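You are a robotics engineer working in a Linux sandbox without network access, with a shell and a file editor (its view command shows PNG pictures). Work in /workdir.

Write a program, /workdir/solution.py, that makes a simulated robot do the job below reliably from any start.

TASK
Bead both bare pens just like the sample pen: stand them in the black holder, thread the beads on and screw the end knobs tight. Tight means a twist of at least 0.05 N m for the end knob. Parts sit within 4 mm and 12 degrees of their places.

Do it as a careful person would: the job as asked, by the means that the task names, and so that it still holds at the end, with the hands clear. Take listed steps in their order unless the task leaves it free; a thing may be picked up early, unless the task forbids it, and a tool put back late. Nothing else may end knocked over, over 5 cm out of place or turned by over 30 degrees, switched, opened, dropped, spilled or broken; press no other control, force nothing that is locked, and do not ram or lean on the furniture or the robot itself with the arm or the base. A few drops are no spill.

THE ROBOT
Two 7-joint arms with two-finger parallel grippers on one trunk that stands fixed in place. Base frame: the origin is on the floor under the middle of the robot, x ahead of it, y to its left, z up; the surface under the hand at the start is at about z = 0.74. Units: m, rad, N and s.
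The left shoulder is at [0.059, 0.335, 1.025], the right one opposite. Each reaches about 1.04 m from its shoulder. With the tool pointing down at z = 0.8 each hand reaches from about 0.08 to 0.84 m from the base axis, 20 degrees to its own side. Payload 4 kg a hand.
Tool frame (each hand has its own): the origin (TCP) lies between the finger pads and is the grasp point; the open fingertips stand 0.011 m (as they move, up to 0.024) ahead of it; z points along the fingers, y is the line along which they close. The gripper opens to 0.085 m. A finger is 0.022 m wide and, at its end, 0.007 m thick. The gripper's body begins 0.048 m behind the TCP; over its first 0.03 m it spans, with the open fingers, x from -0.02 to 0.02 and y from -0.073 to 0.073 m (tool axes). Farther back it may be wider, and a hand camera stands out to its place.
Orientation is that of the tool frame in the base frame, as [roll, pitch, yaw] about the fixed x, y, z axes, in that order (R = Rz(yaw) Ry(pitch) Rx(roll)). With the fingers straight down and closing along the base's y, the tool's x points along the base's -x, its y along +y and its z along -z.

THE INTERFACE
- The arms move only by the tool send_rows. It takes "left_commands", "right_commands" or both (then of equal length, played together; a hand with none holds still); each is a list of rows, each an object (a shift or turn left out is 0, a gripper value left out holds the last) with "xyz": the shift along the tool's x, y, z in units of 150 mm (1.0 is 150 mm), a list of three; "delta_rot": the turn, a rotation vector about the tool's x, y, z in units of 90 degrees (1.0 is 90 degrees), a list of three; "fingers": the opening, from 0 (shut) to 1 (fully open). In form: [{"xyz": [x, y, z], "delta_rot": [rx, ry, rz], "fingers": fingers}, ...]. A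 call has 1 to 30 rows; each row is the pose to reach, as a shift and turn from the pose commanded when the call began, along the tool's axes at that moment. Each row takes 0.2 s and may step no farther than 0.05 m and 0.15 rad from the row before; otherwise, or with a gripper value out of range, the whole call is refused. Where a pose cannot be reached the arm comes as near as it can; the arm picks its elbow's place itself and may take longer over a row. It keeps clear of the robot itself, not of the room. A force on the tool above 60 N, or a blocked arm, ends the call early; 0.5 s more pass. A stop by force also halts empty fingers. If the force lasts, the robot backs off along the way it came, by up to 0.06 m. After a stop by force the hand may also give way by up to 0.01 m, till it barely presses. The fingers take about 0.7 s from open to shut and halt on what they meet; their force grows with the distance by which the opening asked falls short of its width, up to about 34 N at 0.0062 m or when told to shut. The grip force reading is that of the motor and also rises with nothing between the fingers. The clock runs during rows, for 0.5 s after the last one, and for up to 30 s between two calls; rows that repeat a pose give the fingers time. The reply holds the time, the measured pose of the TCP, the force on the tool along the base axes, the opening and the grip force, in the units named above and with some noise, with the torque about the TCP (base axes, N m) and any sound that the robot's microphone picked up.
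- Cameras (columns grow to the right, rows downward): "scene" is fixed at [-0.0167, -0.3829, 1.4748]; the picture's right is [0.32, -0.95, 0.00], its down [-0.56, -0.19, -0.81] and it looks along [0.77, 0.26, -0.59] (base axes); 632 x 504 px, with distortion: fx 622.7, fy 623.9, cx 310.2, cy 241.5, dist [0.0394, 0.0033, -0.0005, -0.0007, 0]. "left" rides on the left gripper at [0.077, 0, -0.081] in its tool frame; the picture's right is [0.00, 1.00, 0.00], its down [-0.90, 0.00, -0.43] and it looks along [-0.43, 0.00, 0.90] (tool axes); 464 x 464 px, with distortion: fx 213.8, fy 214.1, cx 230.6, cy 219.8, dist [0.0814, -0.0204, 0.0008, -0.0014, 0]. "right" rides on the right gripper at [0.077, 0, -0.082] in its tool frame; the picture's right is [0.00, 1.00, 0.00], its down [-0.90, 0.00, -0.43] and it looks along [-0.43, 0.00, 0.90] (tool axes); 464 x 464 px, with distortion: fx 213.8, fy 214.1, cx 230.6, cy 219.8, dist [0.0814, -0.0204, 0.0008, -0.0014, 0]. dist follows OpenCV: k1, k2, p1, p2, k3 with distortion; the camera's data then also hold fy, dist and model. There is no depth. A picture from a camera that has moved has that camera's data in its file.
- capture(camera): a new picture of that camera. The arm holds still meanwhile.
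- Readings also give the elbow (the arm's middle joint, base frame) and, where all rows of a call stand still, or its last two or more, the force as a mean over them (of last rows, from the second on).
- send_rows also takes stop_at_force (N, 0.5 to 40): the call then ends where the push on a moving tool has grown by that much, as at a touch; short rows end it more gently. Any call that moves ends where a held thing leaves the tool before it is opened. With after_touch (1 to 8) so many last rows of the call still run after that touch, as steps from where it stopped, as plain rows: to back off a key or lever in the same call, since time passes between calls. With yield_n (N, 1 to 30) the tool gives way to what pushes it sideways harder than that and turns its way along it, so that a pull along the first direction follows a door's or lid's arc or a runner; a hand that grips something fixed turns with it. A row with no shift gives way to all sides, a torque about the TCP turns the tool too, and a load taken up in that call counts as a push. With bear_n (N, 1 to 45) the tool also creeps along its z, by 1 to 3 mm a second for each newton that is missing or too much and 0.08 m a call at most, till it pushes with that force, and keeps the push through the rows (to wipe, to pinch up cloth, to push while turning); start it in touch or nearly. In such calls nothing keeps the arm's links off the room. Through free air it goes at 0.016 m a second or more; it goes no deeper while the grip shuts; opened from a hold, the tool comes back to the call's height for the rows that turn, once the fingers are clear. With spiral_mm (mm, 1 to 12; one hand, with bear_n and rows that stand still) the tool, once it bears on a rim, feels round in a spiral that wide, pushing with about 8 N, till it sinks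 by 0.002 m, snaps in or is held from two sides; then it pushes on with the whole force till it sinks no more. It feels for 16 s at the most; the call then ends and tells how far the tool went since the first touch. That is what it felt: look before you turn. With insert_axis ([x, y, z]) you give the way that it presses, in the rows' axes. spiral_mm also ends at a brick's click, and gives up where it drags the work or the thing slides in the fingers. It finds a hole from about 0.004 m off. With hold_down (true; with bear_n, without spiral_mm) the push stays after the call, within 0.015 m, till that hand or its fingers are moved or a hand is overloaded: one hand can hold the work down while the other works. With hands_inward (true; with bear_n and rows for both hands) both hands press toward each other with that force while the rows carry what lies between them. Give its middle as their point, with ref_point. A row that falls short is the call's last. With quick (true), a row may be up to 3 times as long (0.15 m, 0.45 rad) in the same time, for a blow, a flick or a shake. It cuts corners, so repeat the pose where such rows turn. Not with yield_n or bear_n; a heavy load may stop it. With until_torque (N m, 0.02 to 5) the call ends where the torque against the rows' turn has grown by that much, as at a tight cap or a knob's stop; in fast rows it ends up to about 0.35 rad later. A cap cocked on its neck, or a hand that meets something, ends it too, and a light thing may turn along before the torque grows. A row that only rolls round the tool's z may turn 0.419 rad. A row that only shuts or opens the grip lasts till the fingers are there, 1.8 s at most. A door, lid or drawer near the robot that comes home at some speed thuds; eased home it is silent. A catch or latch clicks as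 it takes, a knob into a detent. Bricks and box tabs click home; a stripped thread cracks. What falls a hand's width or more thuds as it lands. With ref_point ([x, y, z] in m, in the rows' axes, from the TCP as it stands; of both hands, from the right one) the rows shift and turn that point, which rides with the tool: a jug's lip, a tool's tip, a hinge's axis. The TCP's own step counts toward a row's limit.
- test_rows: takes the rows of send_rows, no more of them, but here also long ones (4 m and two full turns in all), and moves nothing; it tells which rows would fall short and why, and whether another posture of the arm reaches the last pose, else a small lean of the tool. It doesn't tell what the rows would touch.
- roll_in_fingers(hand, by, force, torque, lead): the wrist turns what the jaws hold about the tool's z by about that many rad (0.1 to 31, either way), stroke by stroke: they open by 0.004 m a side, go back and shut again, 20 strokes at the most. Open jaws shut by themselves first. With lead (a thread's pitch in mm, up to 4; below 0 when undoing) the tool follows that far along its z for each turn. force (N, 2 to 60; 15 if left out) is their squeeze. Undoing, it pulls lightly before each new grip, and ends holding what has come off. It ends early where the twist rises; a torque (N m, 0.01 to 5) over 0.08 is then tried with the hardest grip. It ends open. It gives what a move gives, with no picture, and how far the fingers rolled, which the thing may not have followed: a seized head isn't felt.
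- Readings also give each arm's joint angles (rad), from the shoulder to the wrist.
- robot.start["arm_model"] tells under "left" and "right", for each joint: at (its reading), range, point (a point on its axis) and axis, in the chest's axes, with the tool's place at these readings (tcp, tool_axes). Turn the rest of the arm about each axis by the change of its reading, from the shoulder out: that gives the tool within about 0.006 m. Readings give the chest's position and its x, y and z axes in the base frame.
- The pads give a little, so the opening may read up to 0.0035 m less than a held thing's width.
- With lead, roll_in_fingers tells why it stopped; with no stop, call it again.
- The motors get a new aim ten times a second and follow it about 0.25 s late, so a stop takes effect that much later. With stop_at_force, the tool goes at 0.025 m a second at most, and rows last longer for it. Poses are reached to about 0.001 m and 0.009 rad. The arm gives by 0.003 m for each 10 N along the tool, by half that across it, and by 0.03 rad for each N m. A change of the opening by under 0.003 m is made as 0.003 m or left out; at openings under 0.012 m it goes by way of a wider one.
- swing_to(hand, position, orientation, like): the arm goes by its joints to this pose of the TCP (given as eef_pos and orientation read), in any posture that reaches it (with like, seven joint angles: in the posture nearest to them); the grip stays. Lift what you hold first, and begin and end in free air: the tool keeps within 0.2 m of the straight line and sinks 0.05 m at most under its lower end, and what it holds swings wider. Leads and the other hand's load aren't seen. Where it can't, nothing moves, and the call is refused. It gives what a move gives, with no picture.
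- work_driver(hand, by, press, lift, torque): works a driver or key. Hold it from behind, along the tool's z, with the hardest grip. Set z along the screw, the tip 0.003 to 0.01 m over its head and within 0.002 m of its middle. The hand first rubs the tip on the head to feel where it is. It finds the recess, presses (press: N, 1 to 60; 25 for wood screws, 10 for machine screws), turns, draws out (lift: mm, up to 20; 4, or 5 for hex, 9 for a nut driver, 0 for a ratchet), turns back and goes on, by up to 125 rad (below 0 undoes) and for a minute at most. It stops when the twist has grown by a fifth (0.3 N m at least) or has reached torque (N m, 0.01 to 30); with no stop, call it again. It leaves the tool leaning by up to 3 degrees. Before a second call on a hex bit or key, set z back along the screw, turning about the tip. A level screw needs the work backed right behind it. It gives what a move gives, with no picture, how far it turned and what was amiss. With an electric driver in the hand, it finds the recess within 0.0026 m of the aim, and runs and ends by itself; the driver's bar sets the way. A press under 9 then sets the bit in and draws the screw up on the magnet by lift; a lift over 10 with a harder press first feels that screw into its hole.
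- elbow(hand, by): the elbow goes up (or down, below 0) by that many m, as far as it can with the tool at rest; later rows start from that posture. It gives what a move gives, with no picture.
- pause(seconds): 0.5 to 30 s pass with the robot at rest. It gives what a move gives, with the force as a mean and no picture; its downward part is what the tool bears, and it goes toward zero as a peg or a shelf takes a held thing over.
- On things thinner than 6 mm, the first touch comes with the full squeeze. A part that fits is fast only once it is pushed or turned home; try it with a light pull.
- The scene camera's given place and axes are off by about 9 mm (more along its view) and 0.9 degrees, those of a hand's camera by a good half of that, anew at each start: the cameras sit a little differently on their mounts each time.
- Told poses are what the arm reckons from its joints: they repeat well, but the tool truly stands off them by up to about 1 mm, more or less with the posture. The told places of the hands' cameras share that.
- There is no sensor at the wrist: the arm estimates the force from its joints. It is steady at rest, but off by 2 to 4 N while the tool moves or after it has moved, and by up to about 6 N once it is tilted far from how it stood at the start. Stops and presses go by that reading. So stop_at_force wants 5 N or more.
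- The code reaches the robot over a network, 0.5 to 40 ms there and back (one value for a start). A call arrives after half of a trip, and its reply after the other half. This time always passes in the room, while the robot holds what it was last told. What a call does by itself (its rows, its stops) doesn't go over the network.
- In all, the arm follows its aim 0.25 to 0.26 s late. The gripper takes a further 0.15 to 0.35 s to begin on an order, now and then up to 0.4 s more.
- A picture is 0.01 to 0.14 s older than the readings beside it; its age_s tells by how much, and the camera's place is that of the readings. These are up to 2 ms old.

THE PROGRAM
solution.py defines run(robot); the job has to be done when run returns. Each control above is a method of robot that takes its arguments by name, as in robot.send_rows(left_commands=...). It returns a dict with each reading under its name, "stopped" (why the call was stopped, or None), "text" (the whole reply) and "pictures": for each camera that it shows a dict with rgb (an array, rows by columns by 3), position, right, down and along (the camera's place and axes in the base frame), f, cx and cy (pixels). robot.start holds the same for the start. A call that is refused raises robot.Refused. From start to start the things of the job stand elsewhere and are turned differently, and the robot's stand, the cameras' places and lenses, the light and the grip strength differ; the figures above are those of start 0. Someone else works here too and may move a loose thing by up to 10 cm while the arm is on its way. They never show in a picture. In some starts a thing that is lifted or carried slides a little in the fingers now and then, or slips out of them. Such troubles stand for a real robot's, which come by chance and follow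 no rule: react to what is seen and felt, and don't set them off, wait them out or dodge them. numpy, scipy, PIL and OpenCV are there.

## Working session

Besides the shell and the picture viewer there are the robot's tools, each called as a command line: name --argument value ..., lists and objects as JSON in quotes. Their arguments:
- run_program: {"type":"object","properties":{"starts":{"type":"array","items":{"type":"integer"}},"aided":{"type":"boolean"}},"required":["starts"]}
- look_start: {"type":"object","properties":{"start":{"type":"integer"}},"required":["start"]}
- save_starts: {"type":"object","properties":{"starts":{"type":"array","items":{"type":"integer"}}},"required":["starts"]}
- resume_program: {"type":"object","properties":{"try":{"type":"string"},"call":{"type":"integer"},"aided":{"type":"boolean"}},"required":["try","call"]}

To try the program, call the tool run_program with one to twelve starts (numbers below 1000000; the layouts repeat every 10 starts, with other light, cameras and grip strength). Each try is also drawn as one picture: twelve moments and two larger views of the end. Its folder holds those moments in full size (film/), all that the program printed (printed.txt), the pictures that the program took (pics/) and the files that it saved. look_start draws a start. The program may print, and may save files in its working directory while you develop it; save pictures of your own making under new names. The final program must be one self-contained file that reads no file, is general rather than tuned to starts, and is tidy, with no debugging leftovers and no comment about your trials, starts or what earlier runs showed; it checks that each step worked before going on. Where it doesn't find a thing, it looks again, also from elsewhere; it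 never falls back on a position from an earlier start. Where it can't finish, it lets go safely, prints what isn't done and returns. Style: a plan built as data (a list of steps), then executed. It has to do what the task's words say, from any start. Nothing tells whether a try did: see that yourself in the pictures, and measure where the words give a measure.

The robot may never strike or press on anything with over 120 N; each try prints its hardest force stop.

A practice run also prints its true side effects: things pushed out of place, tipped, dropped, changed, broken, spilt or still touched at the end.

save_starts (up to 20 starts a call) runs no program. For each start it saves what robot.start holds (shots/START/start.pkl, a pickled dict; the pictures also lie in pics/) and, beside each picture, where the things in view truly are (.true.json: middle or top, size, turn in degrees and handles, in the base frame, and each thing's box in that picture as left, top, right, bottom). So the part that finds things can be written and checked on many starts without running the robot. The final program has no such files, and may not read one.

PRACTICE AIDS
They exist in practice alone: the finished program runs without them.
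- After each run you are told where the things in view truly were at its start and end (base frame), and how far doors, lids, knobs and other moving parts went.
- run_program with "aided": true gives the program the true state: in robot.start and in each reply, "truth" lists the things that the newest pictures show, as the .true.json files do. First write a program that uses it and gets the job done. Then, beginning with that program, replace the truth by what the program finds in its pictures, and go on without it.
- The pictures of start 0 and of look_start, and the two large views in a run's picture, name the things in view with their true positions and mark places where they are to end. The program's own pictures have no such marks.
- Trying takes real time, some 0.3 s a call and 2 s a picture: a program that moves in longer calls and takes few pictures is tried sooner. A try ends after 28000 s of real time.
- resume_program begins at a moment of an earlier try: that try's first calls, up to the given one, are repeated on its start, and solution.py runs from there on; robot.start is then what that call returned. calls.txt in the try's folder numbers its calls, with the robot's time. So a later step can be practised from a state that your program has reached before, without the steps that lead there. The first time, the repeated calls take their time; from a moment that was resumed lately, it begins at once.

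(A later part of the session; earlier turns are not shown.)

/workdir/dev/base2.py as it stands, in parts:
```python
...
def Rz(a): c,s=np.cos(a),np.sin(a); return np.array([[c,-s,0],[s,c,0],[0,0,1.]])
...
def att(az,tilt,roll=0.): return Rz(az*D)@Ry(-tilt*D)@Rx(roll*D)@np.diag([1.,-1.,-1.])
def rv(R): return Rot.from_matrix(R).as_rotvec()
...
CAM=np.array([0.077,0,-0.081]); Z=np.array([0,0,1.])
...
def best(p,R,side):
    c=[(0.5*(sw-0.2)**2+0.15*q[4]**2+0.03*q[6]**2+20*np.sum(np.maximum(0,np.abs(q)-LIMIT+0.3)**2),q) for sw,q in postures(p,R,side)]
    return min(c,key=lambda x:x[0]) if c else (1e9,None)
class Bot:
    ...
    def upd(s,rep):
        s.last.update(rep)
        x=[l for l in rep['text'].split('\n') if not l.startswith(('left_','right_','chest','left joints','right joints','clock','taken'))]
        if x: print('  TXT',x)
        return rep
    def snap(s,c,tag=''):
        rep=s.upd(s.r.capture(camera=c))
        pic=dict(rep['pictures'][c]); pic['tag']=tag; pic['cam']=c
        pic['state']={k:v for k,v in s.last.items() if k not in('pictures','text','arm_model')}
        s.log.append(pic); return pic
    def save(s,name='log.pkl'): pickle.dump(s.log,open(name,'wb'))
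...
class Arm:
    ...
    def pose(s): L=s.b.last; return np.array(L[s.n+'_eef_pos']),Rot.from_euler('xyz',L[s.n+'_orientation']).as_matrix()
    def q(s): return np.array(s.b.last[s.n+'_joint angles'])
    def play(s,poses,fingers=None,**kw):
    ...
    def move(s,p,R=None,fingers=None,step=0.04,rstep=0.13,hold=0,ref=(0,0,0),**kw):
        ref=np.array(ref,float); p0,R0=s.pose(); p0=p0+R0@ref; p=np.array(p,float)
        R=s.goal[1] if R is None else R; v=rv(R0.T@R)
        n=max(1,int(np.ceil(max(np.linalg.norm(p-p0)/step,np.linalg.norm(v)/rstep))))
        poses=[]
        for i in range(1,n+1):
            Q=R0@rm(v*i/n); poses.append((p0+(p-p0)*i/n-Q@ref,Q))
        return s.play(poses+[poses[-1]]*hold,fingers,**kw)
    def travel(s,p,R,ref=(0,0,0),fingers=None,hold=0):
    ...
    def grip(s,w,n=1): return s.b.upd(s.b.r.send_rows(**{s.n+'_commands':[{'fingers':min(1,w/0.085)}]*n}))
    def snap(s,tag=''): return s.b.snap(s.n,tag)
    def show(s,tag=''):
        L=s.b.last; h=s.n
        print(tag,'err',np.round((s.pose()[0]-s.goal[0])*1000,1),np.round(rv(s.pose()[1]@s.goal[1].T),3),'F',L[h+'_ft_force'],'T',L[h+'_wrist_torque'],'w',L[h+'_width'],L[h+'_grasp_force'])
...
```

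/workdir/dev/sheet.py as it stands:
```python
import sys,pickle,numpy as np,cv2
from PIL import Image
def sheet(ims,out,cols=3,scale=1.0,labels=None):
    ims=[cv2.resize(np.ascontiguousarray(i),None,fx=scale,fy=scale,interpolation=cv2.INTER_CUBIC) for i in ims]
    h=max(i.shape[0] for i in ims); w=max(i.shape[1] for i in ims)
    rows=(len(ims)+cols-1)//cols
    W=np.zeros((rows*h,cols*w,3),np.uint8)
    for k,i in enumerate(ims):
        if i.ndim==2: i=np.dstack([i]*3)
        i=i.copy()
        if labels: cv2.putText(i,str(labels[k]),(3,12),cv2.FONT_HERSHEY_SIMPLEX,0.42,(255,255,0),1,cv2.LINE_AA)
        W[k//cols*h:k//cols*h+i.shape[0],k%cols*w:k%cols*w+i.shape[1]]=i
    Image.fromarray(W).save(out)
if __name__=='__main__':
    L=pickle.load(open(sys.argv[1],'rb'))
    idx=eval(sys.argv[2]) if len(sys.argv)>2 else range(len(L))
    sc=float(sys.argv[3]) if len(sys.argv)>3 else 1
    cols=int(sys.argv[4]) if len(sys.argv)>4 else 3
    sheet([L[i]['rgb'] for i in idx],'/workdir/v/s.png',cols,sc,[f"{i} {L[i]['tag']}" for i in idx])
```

```bash
cd /workdir; head -16 runs/010_start0/printed.txt | cut -c1-220;  python3 -c "
import sys; sys.path.insert(0,'dev')
from sheet import *
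L=pickle.load(open('runs/010_start0/log.pkl','rb'))
sheet([L[i]['rgb'][150:230,185:265] for i in range(4)],'v/s.png',4,4)
"
```

```text
over err [ 0.3 -0.6 -0.5] [ 0.001 -0.001 -0.001] F [-2.0, 0.0, -1.6] T [0.06, -0.15, -0.03] w 0.0157 33.8
      [('pen ', [0.83, -0.025, 0.77], 100.0, 0), ('bare', [0.824, 0.015, 0.829], 21.0, 1), ('teal', [0.825, 0.014, 0.889], 43.0, 1), ('end ', [0.822, 0.015, 0.917], -119.0, 1)]
  TXT ["stopped in row 6 (left hand): the force on the tool changed by as much as was asked; the commanded pose now lies on the row's line, as far along as the tool got"]
ERR 0.006171252472674017
down err [0.5 0.3 6.1] [ 0.003 -0.    -0.   ] F [-0.8, -1.2, 0.0] T [0.29, 0.13, 0.19] w 0.0157 34.1
      [('pen ', [0.83, -0.025, 0.77], 100.0, 0), ('bare', [0.824, 0.015, 0.829], 21.0, 1), ('teal', [0.825, 0.015, 0.889], 43.0, 1), ('end ', [0.822, 0.016, 0.912], -119.0, 1)]
z 0.9111492156315371
turned err [-0.5 -0.9  0.2] [-0.003  0.001 -0.003] F [-1.4, -0.4, 0.7] T [-0.19, -0.19, 0.1] w 0.0157 33.9
      [('pen ', [0.83, -0.025, 0.77], 100.0, 0), ('bare', [0.822, 0.013, 0.829], 17.0, 1), ('teal', [0.822, 0.011, 0.889], 39.0, 1), ('end ', [0.821, 0.014, 0.912], -174.0, 1)]
[ 0.175  0.993 -0.197  0.871 -0.332  0.75   0.822]
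  TXT ['heard: thud']
back err [-0.1  0.1  0.9] [-0.003  0.001  0.005] F [-2.0, -1.3, -1.2] T [0.28, -0.11, 0.23] w 0.0 26.7
z 0.9120352813147403
turned err [ 0.6  0.5 -0.4] [-0.     0.    -0.003] F [-1.2, -1.8, -2.5] T [-0.07, -0.25, 0.49] w 0.0 27.2
      [('pen ', [0.83, -0.025, 0.77], 100.0, 0), ('bare', [0.823, 0.013, 0.829], 17.0, 1), ('teal', [0.823, 0.011, 0.889], 40.0, 1)]
[ 0.178  0.993 -0.187  0.869 -0.337  0.75   0.824]
```

View /workdir/v/s.png

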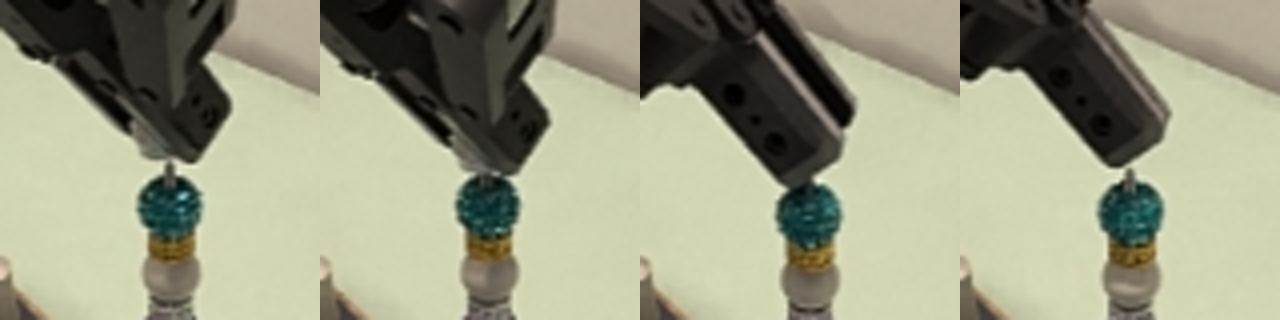

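```bash
cd /workdir; cat > dev/e7.py <<'EOF'
def run(robot):
    b=Bot(robot); a=b.left
    G=np.array([-0.006,0,0.0185])
    def tr():
        b.right.snap('side'); 
        o={t['name'][:4]:t for t in b.last['truth'] if t['name'] in('end knob','bare pen','pen holder','teal rhinestone bead') and abs(t['centre'][0]-0.825)<0.01 and t['centre'][1]>-0.03}
        print('   ',b.last['clock'],[(k,t['centre'],t['yaw'],t['tilt']) for k,t in o.items() if k!='pen ']); return o
    def arc(c,a0,a1,dz=0,**kw):
        n=int(np.ceil(abs(a1-a0)/7.0)); P=[]
        for i in range(1,n+1):
            R=att(a0+(a1-a0)*i/n,39); P.append((c+[0,0,dz*i/n]-R@G,R))
        return a.play(P,**kw)
    p,R=a.pose(); c=p+R@G+[0,0,0.005]; a.move(c,ref=G)
    for k in range(6): tr(); b.upd(robot.pause(seconds=1.0))
    arc(c,-22,5)
    for k in range(3):
        o=tr(); d=np.array(o['teal']['centre'])*1.2-0.2*np.array(o['bare']['centre'])-o['end ']['centre']; d[2]=-0.003 if k==0 else 0
        p,R=a.pose(); a.move(p+d)
    tr()
    p,R=a.pose(); r=a.move(p+[0,0,-0.014],stop_at_force=6,step=0.002); a.show('down'); tr()
    for k in range(4):
        p,R=a.pose(); c=p+R@G; print('z',c[2])
        arc(c,5,-50,dz=-0.0003); a.show('turned'); tr()
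        a.grip(0.026); tr(); arc(c,-50,5); a.grip(0); a.show('back')
        if b.last['left_width']<0.01: break
    b.save()
EOF
cat dev/base2.py dev/e7.py > solution.py
```

```text
(no output)
```

resume_program --try "009_start0" --call 199 --aided true

```text
start 0: the program ran to its end; ended at 250 s after 47 calls; force stops 0; side effects: pn knob is still touched; picture: runs/011_start0/film.png
truly, at the start (base frame, m): pen holder middle [0.83, -0.025, 0.77], turned 100.0 degrees; bare pen middle [0.621, -0.008, 0.772], turned -2.0 degrees; purple rhinestone bead middle [0.765, 0.101, 0.756], turned 57.0 degrees; silver spacer middle [0.741, 0.217, 0.761], turned 178.0 degrees; pearl bead middle [0.653, -0.175, 0.761], turned 165.0 degrees; gold spacer middle [0.625, 0.122, 0.761], turned 178.0 degrees; teal rhinestone bead middle [0.611, -0.325, 0.748], turned 110.0 degrees; bare pen middle [0.675, -0.009, 0.772], turned -2.0 degrees; purple rhinestone bead middle [0.616, 0.296, 0.748], turned -53.0 degrees; silver spacer middle [0.727, -0.239, 0.761], turned 178.0 degrees; pearl bead middle [0.722, 0.088, 0.756], turned 131.0 degrees; gold spacer middle [0.671, -0.237, 0.761], turned 178.0 degrees; teal rhinestone bead middle [0.698, 0.177, 0.761], turned 93.0 degrees; end knob middle [0.687, -0.14, 0.761], turned 134.0 degrees; end knob middle [0.546, 0.083, 0.748], turned -150.0 degrees; pink rhinestone bead middle [0.684, 0.218, 0.765], turned 178.0 degrees
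truly, at the end (base frame, m): pen holder middle [0.83, -0.025, 0.77], turned 100.0 degrees; bare pen middle [0.822, 0.014, 0.829], turned -171.0 degrees; purple rhinestone bead middle [0.765, 0.101, 0.756], turned 57.0 degrees; silver spacer middle [0.821, 0.014, 0.852], turned 0.0 degrees; pearl bead middle [0.653, -0.175, 0.761], turned 165.0 degrees; gold spacer middle [0.821, 0.014, 0.877], turned -14.0 degrees; teal rhinestone bead middle [0.611, -0.325, 0.748], turned 110.0 degrees; bare pen middle [0.837, -0.064, 0.829], turned 20.0 degrees; purple rhinestone bead middle [0.821, 0.014, 0.84], turned 84.0 degrees; silver spacer middle [0.727, -0.239, 0.761], turned 178.0 degrees; pearl bead middle [0.821, 0.014, 0.865], turned -57.0 degrees; gold spacer middle [0.671, -0.237, 0.761], turned 178.0 degrees; teal rhinestone bead middle [0.821, 0.014, 0.889], turned -149.0 degrees; end knob middle [0.687, -0.14, 0.761], turned 134.0 degrees; end knob middle [0.821, 0.014, 0.909], turned 22.0 degrees; sample pen middle [0.826, 0.157, 0.833], turned -92.0 degrees
]
  TXT ["stopped in row 8 (left hand): the force on the tool changed by as much as was asked; the commanded pose now lies on the row's line, as far along as the tool got"]
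ERR 0.007608547824650847
down err [ 0.3 -0.2  7.6] [-0.001 -0.003 -0.001] F [-1.9, -0.3, -0.6] T [0.09, -0.19, 0.13] w 0.0157 33.4
    223.0 [('bare', [0.824, 0.015, 0.829], 21.0, 1), ('teal', [0.825, 0.014, 0.889], 43.0, 1), ('end ', [0.826, 0.015, 0.909], -119.0, 1)]
z 0.9084701788709019
turned err [-0.5 -0.2  0.5] [0.002 0.005 0.   ] F [-1.0, -1.1, 1.2] T [-0.08, -0.14, 0.17] w 0.0157 33.9
    225.1 [('bare', [0.824, 0.015, 0.829], -12.0, 1), ('teal', [0.824, 0.014, 0.889], 10.0, 1), ('end ', [0.825, 0.014, 0.909], -174.0, 1)]
    226.3 [('bare', [0.824, 0.013, 0.829], -12.0, 2), ('teal', [0.824, 0.012, 0.889], 10.0, 2), ('end ', [0.825, 0.012, 0.909], -174.0, 2)]
back err [ 0.5 -0.1 -0.2] [-0.    -0.003  0.001] F [-1.6, -1.8, -1.0] T [0.27, -0.17, 0.08] w 0.016 33.6
z 0.9082701632039472
turned err [-0.8 -0.9  0.6] [ 0.002  0.006 -0.001] F [-0.9, -2.7, -1.1] T [-0.04, -0.28, 0.47] w 0.016 33.5
    231.9 [('bare', [0.823, 0.015, 0.829], -65.0, 1), ('teal', [0.823, 0.015, 0.889], -42.0, 1), ('end ', [0.824, 0.015, 0.909], 131.0, 1)]
    233.1 [('bare', [0.823, 0.014, 0.829], -65.0, 1), ('teal', [0.823, 0.012, 0.889], -42.0, 1), ('end ', [0.824, 0.012, 0.909], 131.0, 1)]
back err [-0.4 -0.4 -0.4] [ 0.002 -0.003 -0.   ] F [-2.2, -0.5, -0.9] T [0.31, -0.01, 0.14] w 0.0157 33.6
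z 0.9078701788709019
turned err [-0.1  0.5  0.4] [ 0.002  0.001 -0.001] F [-1.7, -1.9, -0.5] T [0.14, -0.37, 0.42] w 0.0157 33.8
    238.7 [('bare', [0.824, 0.015, 0.829], -118.0, 1), ('teal', [0.824, 0.015, 0.889], -96.0, 1), ('end ', [0.825, 0.015, 0.909], 76.0, 1)]
    239.8 [('bare', [0.823, 0.014, 0.829], -118.0, 1), ('teal', [0.823, 0.013, 0.889], -96.0, 1), ('end ', [0.824, 0.012, 0.909], 76.0, 1)]
back err [ 0.1  0.3 -0.2] [-0.003 -0.001 -0.006] F [-2.0, -0.7, -1.0] T [0.29, -0.23, 0.19] w 0.0157 33.7
z 0.907649215631537
turned err [-0.9  0.  -0. ] [-0.002 -0.002  0.004] F [-2.4, -0.5, -1.3] T [-0.15, -0.35, 0.26] w 0.0157 34.0
    245.9 [('bare', [0.823, 0.015, 0.829], -171.0, 1), ('teal', [0.823, 0.016, 0.889], -149.0, 1), ('end ', [0.824, 0.015, 0.909], 21.0, 0)]
    246.9 [('bare', [0.822, 0.015, 0.829], -171.0, 1), ('teal', [0.821, 0.015, 0.889], -149.0, 1), ('end ', [0.821, 0.015, 0.909], 22.0, 1)]
back err [ 0.5 -0.3  0.8] [ 0.006  0.004 -0.004] F [-2.2, 0.0, 0.3] T [0.01, -0.22, -0.17] w 0.0151 33.1
```

```bash
cd /workdir; head -11 runs/011_start0/printed.txt | cut -c1-220
```

```text
    207.6 [('bare', [0.824, 0.015, 0.829], 21.0, 1), ('teal', [0.825, 0.014, 0.889], 43.0, 1), ('end ', [0.824, 0.014, 0.917], -147.0, 1)]
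    209.1 [('bare', [0.824, 0.015, 0.829], 21.0, 1), ('teal', [0.825, 0.014, 0.889], 43.0, 1), ('end ', [0.824, 0.014, 0.917], -147.0, 1)]
    210.7 [('bare', [0.824, 0.015, 0.829], 21.0, 1), ('teal', [0.825, 0.014, 0.889], 43.0, 1), ('end ', [0.824, 0.014, 0.917], -147.0, 1)]
    212.3 [('bare', [0.824, 0.015, 0.829], 21.0, 1), ('teal', [0.825, 0.014, 0.889], 43.0, 1), ('end ', [0.824, 0.014, 0.917], -147.0, 1)]
    213.9 [('bare', [0.824, 0.015, 0.829], 21.0, 1), ('teal', [0.825, 0.014, 0.889], 43.0, 1), ('end ', [0.824, 0.014, 0.917], -147.0, 1)]
    215.5 [('bare', [0.824, 0.015, 0.829], 21.0, 1), ('teal', [0.825, 0.014, 0.889], 43.0, 1), ('end ', [0.824, 0.014, 0.917], -147.0, 1)]
    218.4 [('bare', [0.824, 0.015, 0.829], 21.0, 1), ('teal', [0.825, 0.014, 0.889], 43.0, 1), ('end ', [0.824, 0.015, 0.918], -119.0, 1)]
    219.2 [('bare', [0.824, 0.015, 0.829], 21.0, 1), ('teal', [0.825, 0.014, 0.889], 43.0, 1), ('end ', [0.825, 0.013, 0.916], -119.0, 1)]
    219.9 [('bare', [0.824, 0.015, 0.829], 21.0, 1), ('teal', [0.825, 0.014, 0.889], 43.0, 1), ('end ', [0.825, 0.013, 0.915], -119.0, 1)]
    220.7 [('bare', [0.824, 0.015, 0.829], 21.0, 1), ('teal', [0.825, 0.014, 0.889], 43.0, 1), ('end ', [0.825, 0.015, 0.916], -119.0, 1)]
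  TXT ["stopped in row 8 (left hand): the force on the tool changed by as much as was asked; the commanded pose now lies on the row's line, as far along as the tool got"]
```

```bash
cd /workdir; cat > dev/e8.py <<'EOF'
def run(robot):
    b=Bot(robot); a=b.left; h=b.right
    G=np.array([-0.006,0,0.0185])
    def tr(tag=''):
        a.snap('side'); 
        o={t['name'][:4]:t for t in b.last['truth'] if t['name'] in('end knob','bare pen','pen holder','teal rhinestone bead') and abs(t['centre'][0]-0.825)<0.01 and t['centre'][1]>-0.03}
        b.upd(robot.pause(seconds=0.6))
        print('   ',tag,b.last['clock'],[(k,t['centre'],t['yaw'],t['tilt']) for k,t in o.items() if k in('bare','end ')],b.last['right_ft_force'],b.last['right_wrist_torque'],b.last['left_wrist_torque'][2],b.last['left_width']); return o
    def arc(c,a0,a1,dz=0,**kw):
        n=int(np.ceil(abs(a1-a0)/7.0)); P=[]
        for i in range(1,n+1):
            R=att(a0+(a1-a0)*i/n,39); P.append((c+[0,0,dz*i/n]-R@G,R))
        return a.play(P,**kw)
    p,R=a.pose(); c=p+R@G
    a.grip(0.028); arc(c,5,-5)
    H=np.array([0.823,0.0144,0.813]); R=att(35,72); GH=(0,0,0.014)
    h.move(H-R[:,2]*0.12+[0,0,0.03],R,ref=GH,fingers=0.03); h.move(H-R[:,2]*0.05,ref=GH,stop_at_force=8); h.move(H,ref=GH,stop_at_force=8); h.show('hold'); h.grip(0); h.show('hold'); h.snap('hold')
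    o=tr(); b.snap('scene')
    for k in range(30):
        if 'end ' in o: c=np.array(o['end ']['centre']); c[2]-=0.0003
        a.move(c,att(-5,39),ref=G); a.grip(0); 
        arc(c,-5,-68); o=tr(f'turned {k}')
        a.grip(0.026); arc(c,-68,-5)
    b.save()
EOF
cat dev/base2.py dev/e8.py > solution.py; tail -1 runs/011_start0/calls.txt
```

```text
246 250.3 s send_rows
```

resume_program --try "011_start0" --call 246 --aided true

```text
start 0: the program ran to its end; ended at 549 s after 220 calls; force stops 0; side effects: pn pen is still touched; picture: runs/012_start0/film.png
truly, at the start (base frame, m): pen holder middle [0.83, -0.025, 0.77], turned 100.0 degrees; bare pen middle [0.621, -0.008, 0.772], turned -2.0 degrees; purple rhinestone bead middle [0.765, 0.101, 0.756], turned 57.0 degrees; silver spacer middle [0.741, 0.217, 0.761], turned 178.0 degrees; pearl bead middle [0.653, -0.175, 0.761], turned 165.0 degrees; gold spacer middle [0.625, 0.122, 0.761], turned 178.0 degrees; teal rhinestone bead middle [0.611, -0.325, 0.748], turned 110.0 degrees; bare pen middle [0.675, -0.009, 0.772], turned -2.0 degrees; purple rhinestone bead middle [0.616, 0.296, 0.748], turned -53.0 degrees; silver spacer middle [0.727, -0.239, 0.761], turned 178.0 degrees; pearl bead middle [0.722, 0.088, 0.756], turned 131.0 degrees; gold spacer middle [0.671, -0.237, 0.761], turned 178.0 degrees; teal rhinestone bead middle [0.698, 0.177, 0.761], turned 93.0 degrees; end knob middle [0.687, -0.14, 0.761], turned 134.0 degrees; end knob middle [0.546, 0.083, 0.748], turned -150.0 degrees; pink rhinestone bead middle [0.684, 0.218, 0.765], turned 178.0 degrees
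truly, at the end (base frame, m): pen holder middle [0.83, -0.025, 0.77], turned 100.0 degrees; bare pen middle [0.822, 0.013, 0.829], turned -168.0 degrees; purple rhinestone bead middle [0.765, 0.101, 0.756], turned 57.0 degrees; silver spacer middle [0.821, 0.012, 0.852], turned 4.0 degrees; pearl bead middle [0.654, -0.175, 0.761], turned 165.0 degrees; gold spacer middle [0.82, 0.012, 0.877], turned -10.0 degrees; teal rhinestone bead middle [0.611, -0.325, 0.748], turned 110.0 degrees; bare pen middle [0.837, -0.064, 0.829], turned 20.0 degrees; purple rhinestone bead middle [0.821, 0.013, 0.84], turned 88.0 degrees; silver spacer middle [0.728, -0.239, 0.761], turned 178.0 degrees; pearl bead middle [0.82, 0.012, 0.865], turned -54.0 degrees; gold spacer middle [0.671, -0.237, 0.761], turned 178.0 degrees; teal rhinestone bead middle [0.819, 0.011, 0.889], turned -145.0 degrees; end knob middle [0.819, 0.011, 0.906], turned -56.0 degrees; pen parts board middle [0.716, -0.011, 0.744], turned -92.0 degrees; sample pen middle [0.826, 0.156, 0.833], turned -92.0 degrees
, 0.53] 0.39 0.0157
    turned 14 402.2 [('bare', [0.822, 0.014, 0.829], -169.0, 1), ('end ', [0.821, 0.013, 0.908], 164.0, 1)] [2.6, 0.6, 2.4] [-0.58, 0.52, 0.39] 0.24 0.0157
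    turned 15 411.5 [('bare', [0.822, 0.014, 0.829], -169.0, 1), ('end ', [0.821, 0.013, 0.907], 100.0, 1)] [1.6, 1.1, 2.9] [-0.61, 0.54, 0.26] 0.48 0.0157
    turned 16 421.1 [('bare', [0.822, 0.013, 0.829], -169.0, 1), ('end ', [0.821, 0.012, 0.907], 38.0, 1)] [1.0, -1.9, 2.6] [-0.28, 0.59, 0.42] 0.33 0.0151
    turned 17 431.2 [('bare', [0.822, 0.014, 0.829], -169.0, 1), ('end ', [0.82, 0.013, 0.907], -24.0, 1)] [1.4, -0.2, 2.3] [-0.33, 0.42, 0.39] 0.49 0.016
    turned 18 440.9 [('bare', [0.822, 0.014, 0.829], -169.0, 2), ('end ', [0.82, 0.013, 0.907], -87.0, 1)] [0.6, -0.5, 3.4] [-0.56, 0.6, 0.42] 0.43 0.0157
    turned 19 450.0 [('bare', [0.822, 0.014, 0.829], -168.0, 1), ('end ', [0.821, 0.013, 0.907], -148.0, 1)] [1.5, -1.5, 1.0] [-0.32, 0.35, 0.59] 0.36 0.0157
    turned 20 459.2 [('bare', [0.822, 0.014, 0.829], -168.0, 2), ('end ', [0.82, 0.013, 0.907], 148.0, 1)] [1.7, 0.5, 5.0] [-0.62, 0.74, 0.52] 0.47 0.016
    turned 21 468.1 [('bare', [0.822, 0.014, 0.829], -168.0, 2), ('end ', [0.819, 0.013, 0.907], 87.0, 2)] [1.9, -0.2, 1.7] [-0.45, 0.29, 0.7] 0.28 0.016
    turned 22 477.1 [('bare', [0.822, 0.013, 0.829], -168.0, 2), ('end ', [0.82, 0.012, 0.907], 24.0, 2)] [1.4, -2.0, 2.8] [-0.5, 0.47, 0.47] 0.25 0.016
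    turned 23 487.3 [('bare', [0.822, 0.014, 0.829], -168.0, 2), ('end ', [0.82, 0.012, 0.907], -40.0, 2)] [3.5, -1.4, 8.3] [-0.67, 1.12, 0.5] 0.48 0.016
    turned 24 498.0 [('bare', [0.822, 0.014, 0.83], -168.0, 2), ('end ', [0.82, 0.012, 0.907], -102.0, 2)] [2.4, -1.9, 4.6] [-0.41, 0.63, 0.49] 0.25 0.016
    turned 25 508.3 [('bare', [0.822, 0.014, 0.829], -168.0, 2), ('end ', [0.819, 0.012, 0.906], -166.0, 2)] [2.1, 1.3, 3.1] [-0.52, 0.53, 0.25] 0.24 0.016
    turned 26 517.9 [('bare', [0.822, 0.014, 0.829], -168.0, 2), ('end ', [0.819, 0.013, 0.906], 131.0, 2)] [2.8, 1.1, 3.2] [-0.51, 0.57, 0.42] 0.23 0.0157
    turned 27 527.3 [('bare', [0.822, 0.014, 0.829], -168.0, 2), ('end ', [0.819, 0.013, 0.906], 68.0, 2)] [3.1, 1.1, 4.0] [-0.51, 0.59, 0.48] 0.22 0.016
    turned 28 536.1 [('bare', [0.822, 0.014, 0.829], -168.0, 2), ('end ', [0.82, 0.012, 0.906], 6.0, 2)] [2.1, -0.2, 5.1] [-0.51, 0.7, 0.36] 0.37 0.0157
    turned 29 544.9 [('bare', [0.822, 0.013, 0.829], -168.0, 2), ('end ', [0.82, 0.012, 0.906], -56.0, 2)] [3.0, 1.0, 4.6] [-0.65, 0.75, 0.25] 0.29 0.0157
```

```bash
cd /workdir; cat > dev/e9.py <<'EOF'
def run(robot):
    b=Bot(robot); a=b.left; h=b.right
    G=np.array([-0.006,0,0.0185])
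    def tr(tag=''):
        a.snap('side'); 
        o={t['name'][:4]:t for t in b.last['truth'] if t['name'] in('end knob','bare pen','pen holder','teal rhinestone bead') and abs(t['centre'][0]-0.825)<0.01 and t['centre'][1]>-0.03}
        print(tag,[(t['centre'][2],t['yaw']) for k,t in o.items() if k in('bare','end ','teal')],b.last['left_width'],b.last['right_width']); return o
    def arc(c,a0,a1,dz=0,**kw):
        n=int(np.ceil(abs(a1-a0)/7.5)); P=[]
        for i in range(1,n+1):
            R=att(a0+(a1-a0)*i/n,39); P.append((c+[0,0,dz*i/n]-R@G,R))
        return a.play(P,**kw)
    o=tr(); c=np.array([0.8205,0.0125,0.9055])
    def T(): return b.last['right_wrist_torque'][2],b.last['left_wrist_torque'][2]
    for k in range(20):
        a.move(c,att(-5,39),ref=G); a.grip(0); t=[T()]
        arc(c,-5,-35); t.append(T()); arc(c,-35,-65); t.append(T()); o=tr(f'{k}')
        a.grip(0.024); t.append(T()); arc(c,-65,-5); print('    ',np.array(t).T.tolist())
    b.save()
EOF
cat dev/base2.py dev/e9.py > solution.py; tail -1 runs/012_start0/calls.txt
```

```text
466 548.5 s send_rows
```

resume_program --try "012_start0" --call 466 --aided true

```text
start 0: the program ran to its end; ended at 719 s after 141 calls; force stops 0; side effects: pn pen is still touched; picture: runs/013_start0/film.png
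truly, at the start (base frame, m): pen holder middle [0.83, -0.025, 0.77], turned 100.0 degrees; bare pen middle [0.621, -0.008, 0.772], turned -2.0 degrees; purple rhinestone bead middle [0.765, 0.101, 0.756], turned 57.0 degrees; silver spacer middle [0.741, 0.217, 0.761], turned 178.0 degrees; pearl bead middle [0.653, -0.175, 0.761], turned 165.0 degrees; gold spacer middle [0.625, 0.122, 0.761], turned 178.0 degrees; teal rhinestone bead middle [0.611, -0.325, 0.748], turned 110.0 degrees; bare pen middle [0.675, -0.009, 0.772], turned -2.0 degrees; purple rhinestone bead middle [0.616, 0.296, 0.748], turned -53.0 degrees; silver spacer middle [0.727, -0.239, 0.761], turned 178.0 degrees; pearl bead middle [0.722, 0.088, 0.756], turned 131.0 degrees; gold spacer middle [0.671, -0.237, 0.761], turned 178.0 degrees; teal rhinestone bead middle [0.698, 0.177, 0.761], turned 93.0 degrees; end knob middle [0.687, -0.14, 0.761], turned 134.0 degrees; end knob middle [0.546, 0.083, 0.748], turned -150.0 degrees; pink rhinestone bead middle [0.684, 0.218, 0.765], turned 178.0 degrees
truly, at the end (base frame, m): pen holder middle [0.829, -0.026, 0.77], turned 101.0 degrees; bare pen middle [0.821, 0.012, 0.829], turned -103.0 degrees; purple rhinestone bead middle [0.765, 0.101, 0.756], turned 57.0 degrees; silver spacer middle [0.82, 0.012, 0.852], turned 67.0 degrees; pearl bead middle [0.653, -0.175, 0.761], turned 165.0 degrees; gold spacer middle [0.82, 0.011, 0.877], turned 52.0 degrees; teal rhinestone bead middle [0.611, -0.325, 0.748], turned 110.0 degrees; bare pen middle [0.836, -0.066, 0.829], turned 21.0 degrees; purple rhinestone bead middle [0.82, 0.012, 0.84], turned 152.0 degrees; silver spacer middle [0.727, -0.239, 0.761], turned 178.0 degrees; pearl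 bead middle [0.82, 0.011, 0.865], turned 10.0 degrees; gold spacer middle [0.67, -0.238, 0.761], turned 178.0 degrees; teal rhinestone bead middle [0.82, 0.011, 0.889], turned -83.0 degrees; end knob middle [0.82, 0.012, 0.905], turned 49.0 degrees; pen parts board middle [0.715, -0.011, 0.744], turned -92.0 degrees; sample pen middle [0.826, 0.156, 0.833], turned -92.0 degrees
9, -145.0), (0.906, -56.0)] 0.0265 0.0108
0 [(0.83, -168.0), (0.89, -145.0), (0.907, -116.0)] 0.016 0.0108
     [[0.38, 0.39, 0.2, 0.39], [0.31, 0.31, 0.44, 0.39]]
1 [(0.829, -168.0), (0.889, -145.0), (0.905, -176.0)] 0.0157 0.0108
     [[0.39, 0.49, 0.62, 0.51], [0.29, 0.18, 0.35, 0.37]]
2 [(0.829, -168.0), (0.889, -145.0), (0.905, 127.0)] 0.0157 0.0108
     [[0.38, 0.46, 0.65, 0.33], [0.2, 0.33, 0.25, 0.35]]
3 [(0.829, -168.0), (0.889, -146.0), (0.905, 67.0)] 0.016 0.0108
     [[0.3, 0.6, 0.67, 0.47], [0.33, 0.42, 0.33, 0.02]]
4 [(0.829, -171.0), (0.889, -149.0), (0.905, 7.0)] 0.0157 0.0108
     [[0.46, 0.34, 0.34, 0.35], [0.06, 0.53, 0.5, 0.27]]
5 [(0.829, 154.0), (0.889, 176.0), (0.905, -42.0)] 0.0157 0.0108
     [[0.35, 0.3, 0.25, 0.41], [0.17, 0.5, 0.49, 0.48]]
6 [(0.829, 116.0), (0.889, 138.0), (0.905, -81.0)] 0.0157 0.0108
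     [[0.47, 0.54, 0.39, 0.47], [0.26, 0.53, 0.78, 0.41]]
7 [(0.829, 67.0), (0.889, 89.0), (0.905, -131.0)] 0.0157 0.0108
     [[0.28, 0.29, 0.41, 0.56], [-0.07, 0.46, 0.5, 0.49]]
8 [(0.831, 28.0), (0.891, 50.0), (0.907, -171.0)] 0.0157 0.0108
     [[0.53, 0.45, 0.66, 0.61], [0.33, 0.63, 0.43, 0.28]]
9 [(0.829, -21.0), (0.889, 0.0), (0.905, 139.0)] 0.0157 0.0108
     [[0.6, 0.51, 0.49, 0.29], [0.11, 0.44, 0.42, 0.21]]
10 [(0.829, -61.0), (0.889, -40.0), (0.905, 98.0)] 0.0157 0.0108
     [[0.42, 0.16, 0.28, 0.25], [0.09, 0.26, 0.44, 0.51]]
11 [(0.83, -110.0), (0.89, -89.0), (0.907, 48.0)] 0.0157 0.0108
     [[0.24, 0.17, -0.11, 0.37], [0.14, 0.39, 0.54, 0.43]]
12 [(0.829, -150.0), (0.889, -129.0), (0.905, 8.0)] 0.0157 0.0108
     [[0.42, 0.17, 0.11, 0.08], [0.04, 0.52, 0.38, 0.31]]
13 [(0.829, 161.0), (0.889, -178.0), (0.905, -42.0)] 0.0157 0.0108
     [[0.25, 0.23, 0.42, 0.66], [0.23, 0.48, 0.59, 0.47]]
14 [(0.829, 122.0), (0.889, 143.0), (0.905, -82.0)] 0.0157 0.0108
     [[0.56, 0.3, 0.36, 0.66], [-0.02, 0.39, 0.51, 0.4]]
15 [(0.829, 74.0), (0.889, 94.0), (0.905, -131.0)] 0.0157 0.0108
     [[0.64, 0.27, 0.37, 0.44], [0.18, 0.27, 0.53, 0.39]]
16 [(0.829, 34.0), (0.889, 54.0), (0.905, -172.0)] 0.0157 0.0108
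     [[0.53, -0.05, 0.08, 0.19], [0.32, 0.29, 0.76, 0.49]]
17 [(0.829, -15.0), (0.889, 6.0), (0.905, 139.0)] 0.0157 0.0108
     [[0.19, 0.19, 0.37, 0.28], [0.28, 0.39, 0.41, 0.29]]
18 [(0.829, -54.0), (0.889, -34.0), (0.905, 99.0)] 0.0151 0.0104
     [[0.33, 0.1, -0.3, 0.21], [0.21, 0.31, 0.41, 0.27]]
19 [(0.829, -103.0), (0.889, -83.0), (0.905, 49.0)] 0.0157 0.0108
     [[0.15, -0.02, -0.04, 0.26], [0.01, 0.31, 0.66, 0.08]]
```

```bash
cd /workdir
cat > dev/e10.py <<'EOF'
def both(b,targets):
    plans={}
    for a,(p,R) in targets.items():
        a.play=lambda poses,fingers=None,a=a: plans.__setitem__(a,poses) or b.last
        a.travel(p,R); del a.play
    n=max(len(v) for v in plans.values()); base={a:a.pose() for a in plans}
    for k in range(0,n,30):
        cm={}
        for a,P in plans.items():
            ch=(P+[P[-1]]*n)[:n][k:k+30]; p0,R0=base[a]; base[a]=ch[-1]; a.goal=ch[-1]
            cm[a.n+'_commands']=[{'xyz':list(R0.T@(q-p0)/0.15),'delta_rot':list(rv(R0.T@Q)/(np.pi/2))} for q,Q in ch]
        b.upd(b.r.send_rows(**cm))
def run(robot):
    import builtins; out=[]; pr=builtins.print; builtins.print=lambda *a,**k: out.append(' '.join(map(str,a)))
    t0=time.time(); b=Bot(robot)
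    for c in ('left','right','scene'):
        pic=dict(robot.start['pictures'][c]); pic.update(tag='start',cam=c,state={k:v for k,v in b.last.items() if k not in('pictures','text','arm_model')}); b.log.append(pic)
    things=list(robot.start['truth'])
    pen=min([t for t in things if t['name']=='bare pen'],key=lambda t:t['centre'][0]); yaw=pen['yaw']; B=Rz(yaw*D); O=np.array(pen['centre'])+B@[0.094,0,0]; O[2]=0.755
    def cam_at(c,R): return np.array(c)-R@CAM,R
    for az,tilt,c in [(-130,0,(-0.07,0.17,0.29)),(-70,15,(-0.06,0.22,0.25)),(0,50,(-0.17,0.18,0.21)),(25,15,(-0.04,0.14,0.23)),(0,25,(-0.02,0.29,0.20)),(0,25,(-0.14,0.29,0.20))]:
        both(b,{a:cam_at(O+B@(np.array(c)*[1,a.side,1]),att(az*a.side,tilt)) for a in (b.left,b.right)})
        for a in (b.left,b.right): a.snap(f'sv {az} {tilt}'); a.show(a.n); print(a.q())
    for a,o in ((b.left,b.right),(b.right,b.left)):
        for c,tilt in (((-0.15,0.05,0.20),25),((-0.02,0.04,0.21),30)):
            a.travel(*cam_at(O+B@(np.array(c)*[1,a.side,1]),att(-15*a.side,tilt))); a.snap('sv mid')
        a.travel(*cam_at(O+B@(np.array([-0.14,0.33,0.24])*[1,a.side,1]),att(0,25)))
    for t in things:
        if t['name']=='end knob' or ('bead' in t['name'] and 20<t['tilt']<160):
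            c=np.array(t['centre']); a=b.left if c[1]>O[1]-0.02 else b.right
            az=np.degrees(np.arctan2(c[1]-0.335*a.side,c[0]-0.06))
            for d,tilt in (((0,0,0.16),39),((-0.13,0,0.16),45),((-0.02,0.10,0.16),30),((0.07,0,0.17),15),((-0.02,-0.10,0.16),30)):
                p,R=cam_at(c+Rz(az*D)@d,att(az,tilt))
                if best(p,R,a.side)[0]>3 or np.linalg.norm((p-O-B@[0.105,0.171,0])[:2])<0.11: continue
                a.travel(p,R); a.snap(f"part {t['name']} {t['tilt']}"); b.log[-1]['thing']=t
            a.travel(*cam_at(O+B@(np.array([-0.14,0.33,0.24])*[1,a.side,1]),att(0,25)))
    if abs(things[0]['centre'][0]-0.83)<0.002 and abs(things[0]['yaw']-100)<2:
        b.right.travel([0.50,-0.14,0.98],att(70,90))
        for az,w in ((-20,0.085),(-20,0.02),(-110,0.02),(-110,0.085),(70,0.035)):
            b.left.travel([0.58,0.12,0.90],att(az,0),fingers=w,hold=4); b.right.snap(f'hand {az} {w}')
    b.save(); open('out.txt','w').write('\n'.join(out)); pr(round(t0%10000),round(time.time()-t0))
EOF
cat dev/base2.py dev/e10.py > solution.py
```

```text
(no output)
```

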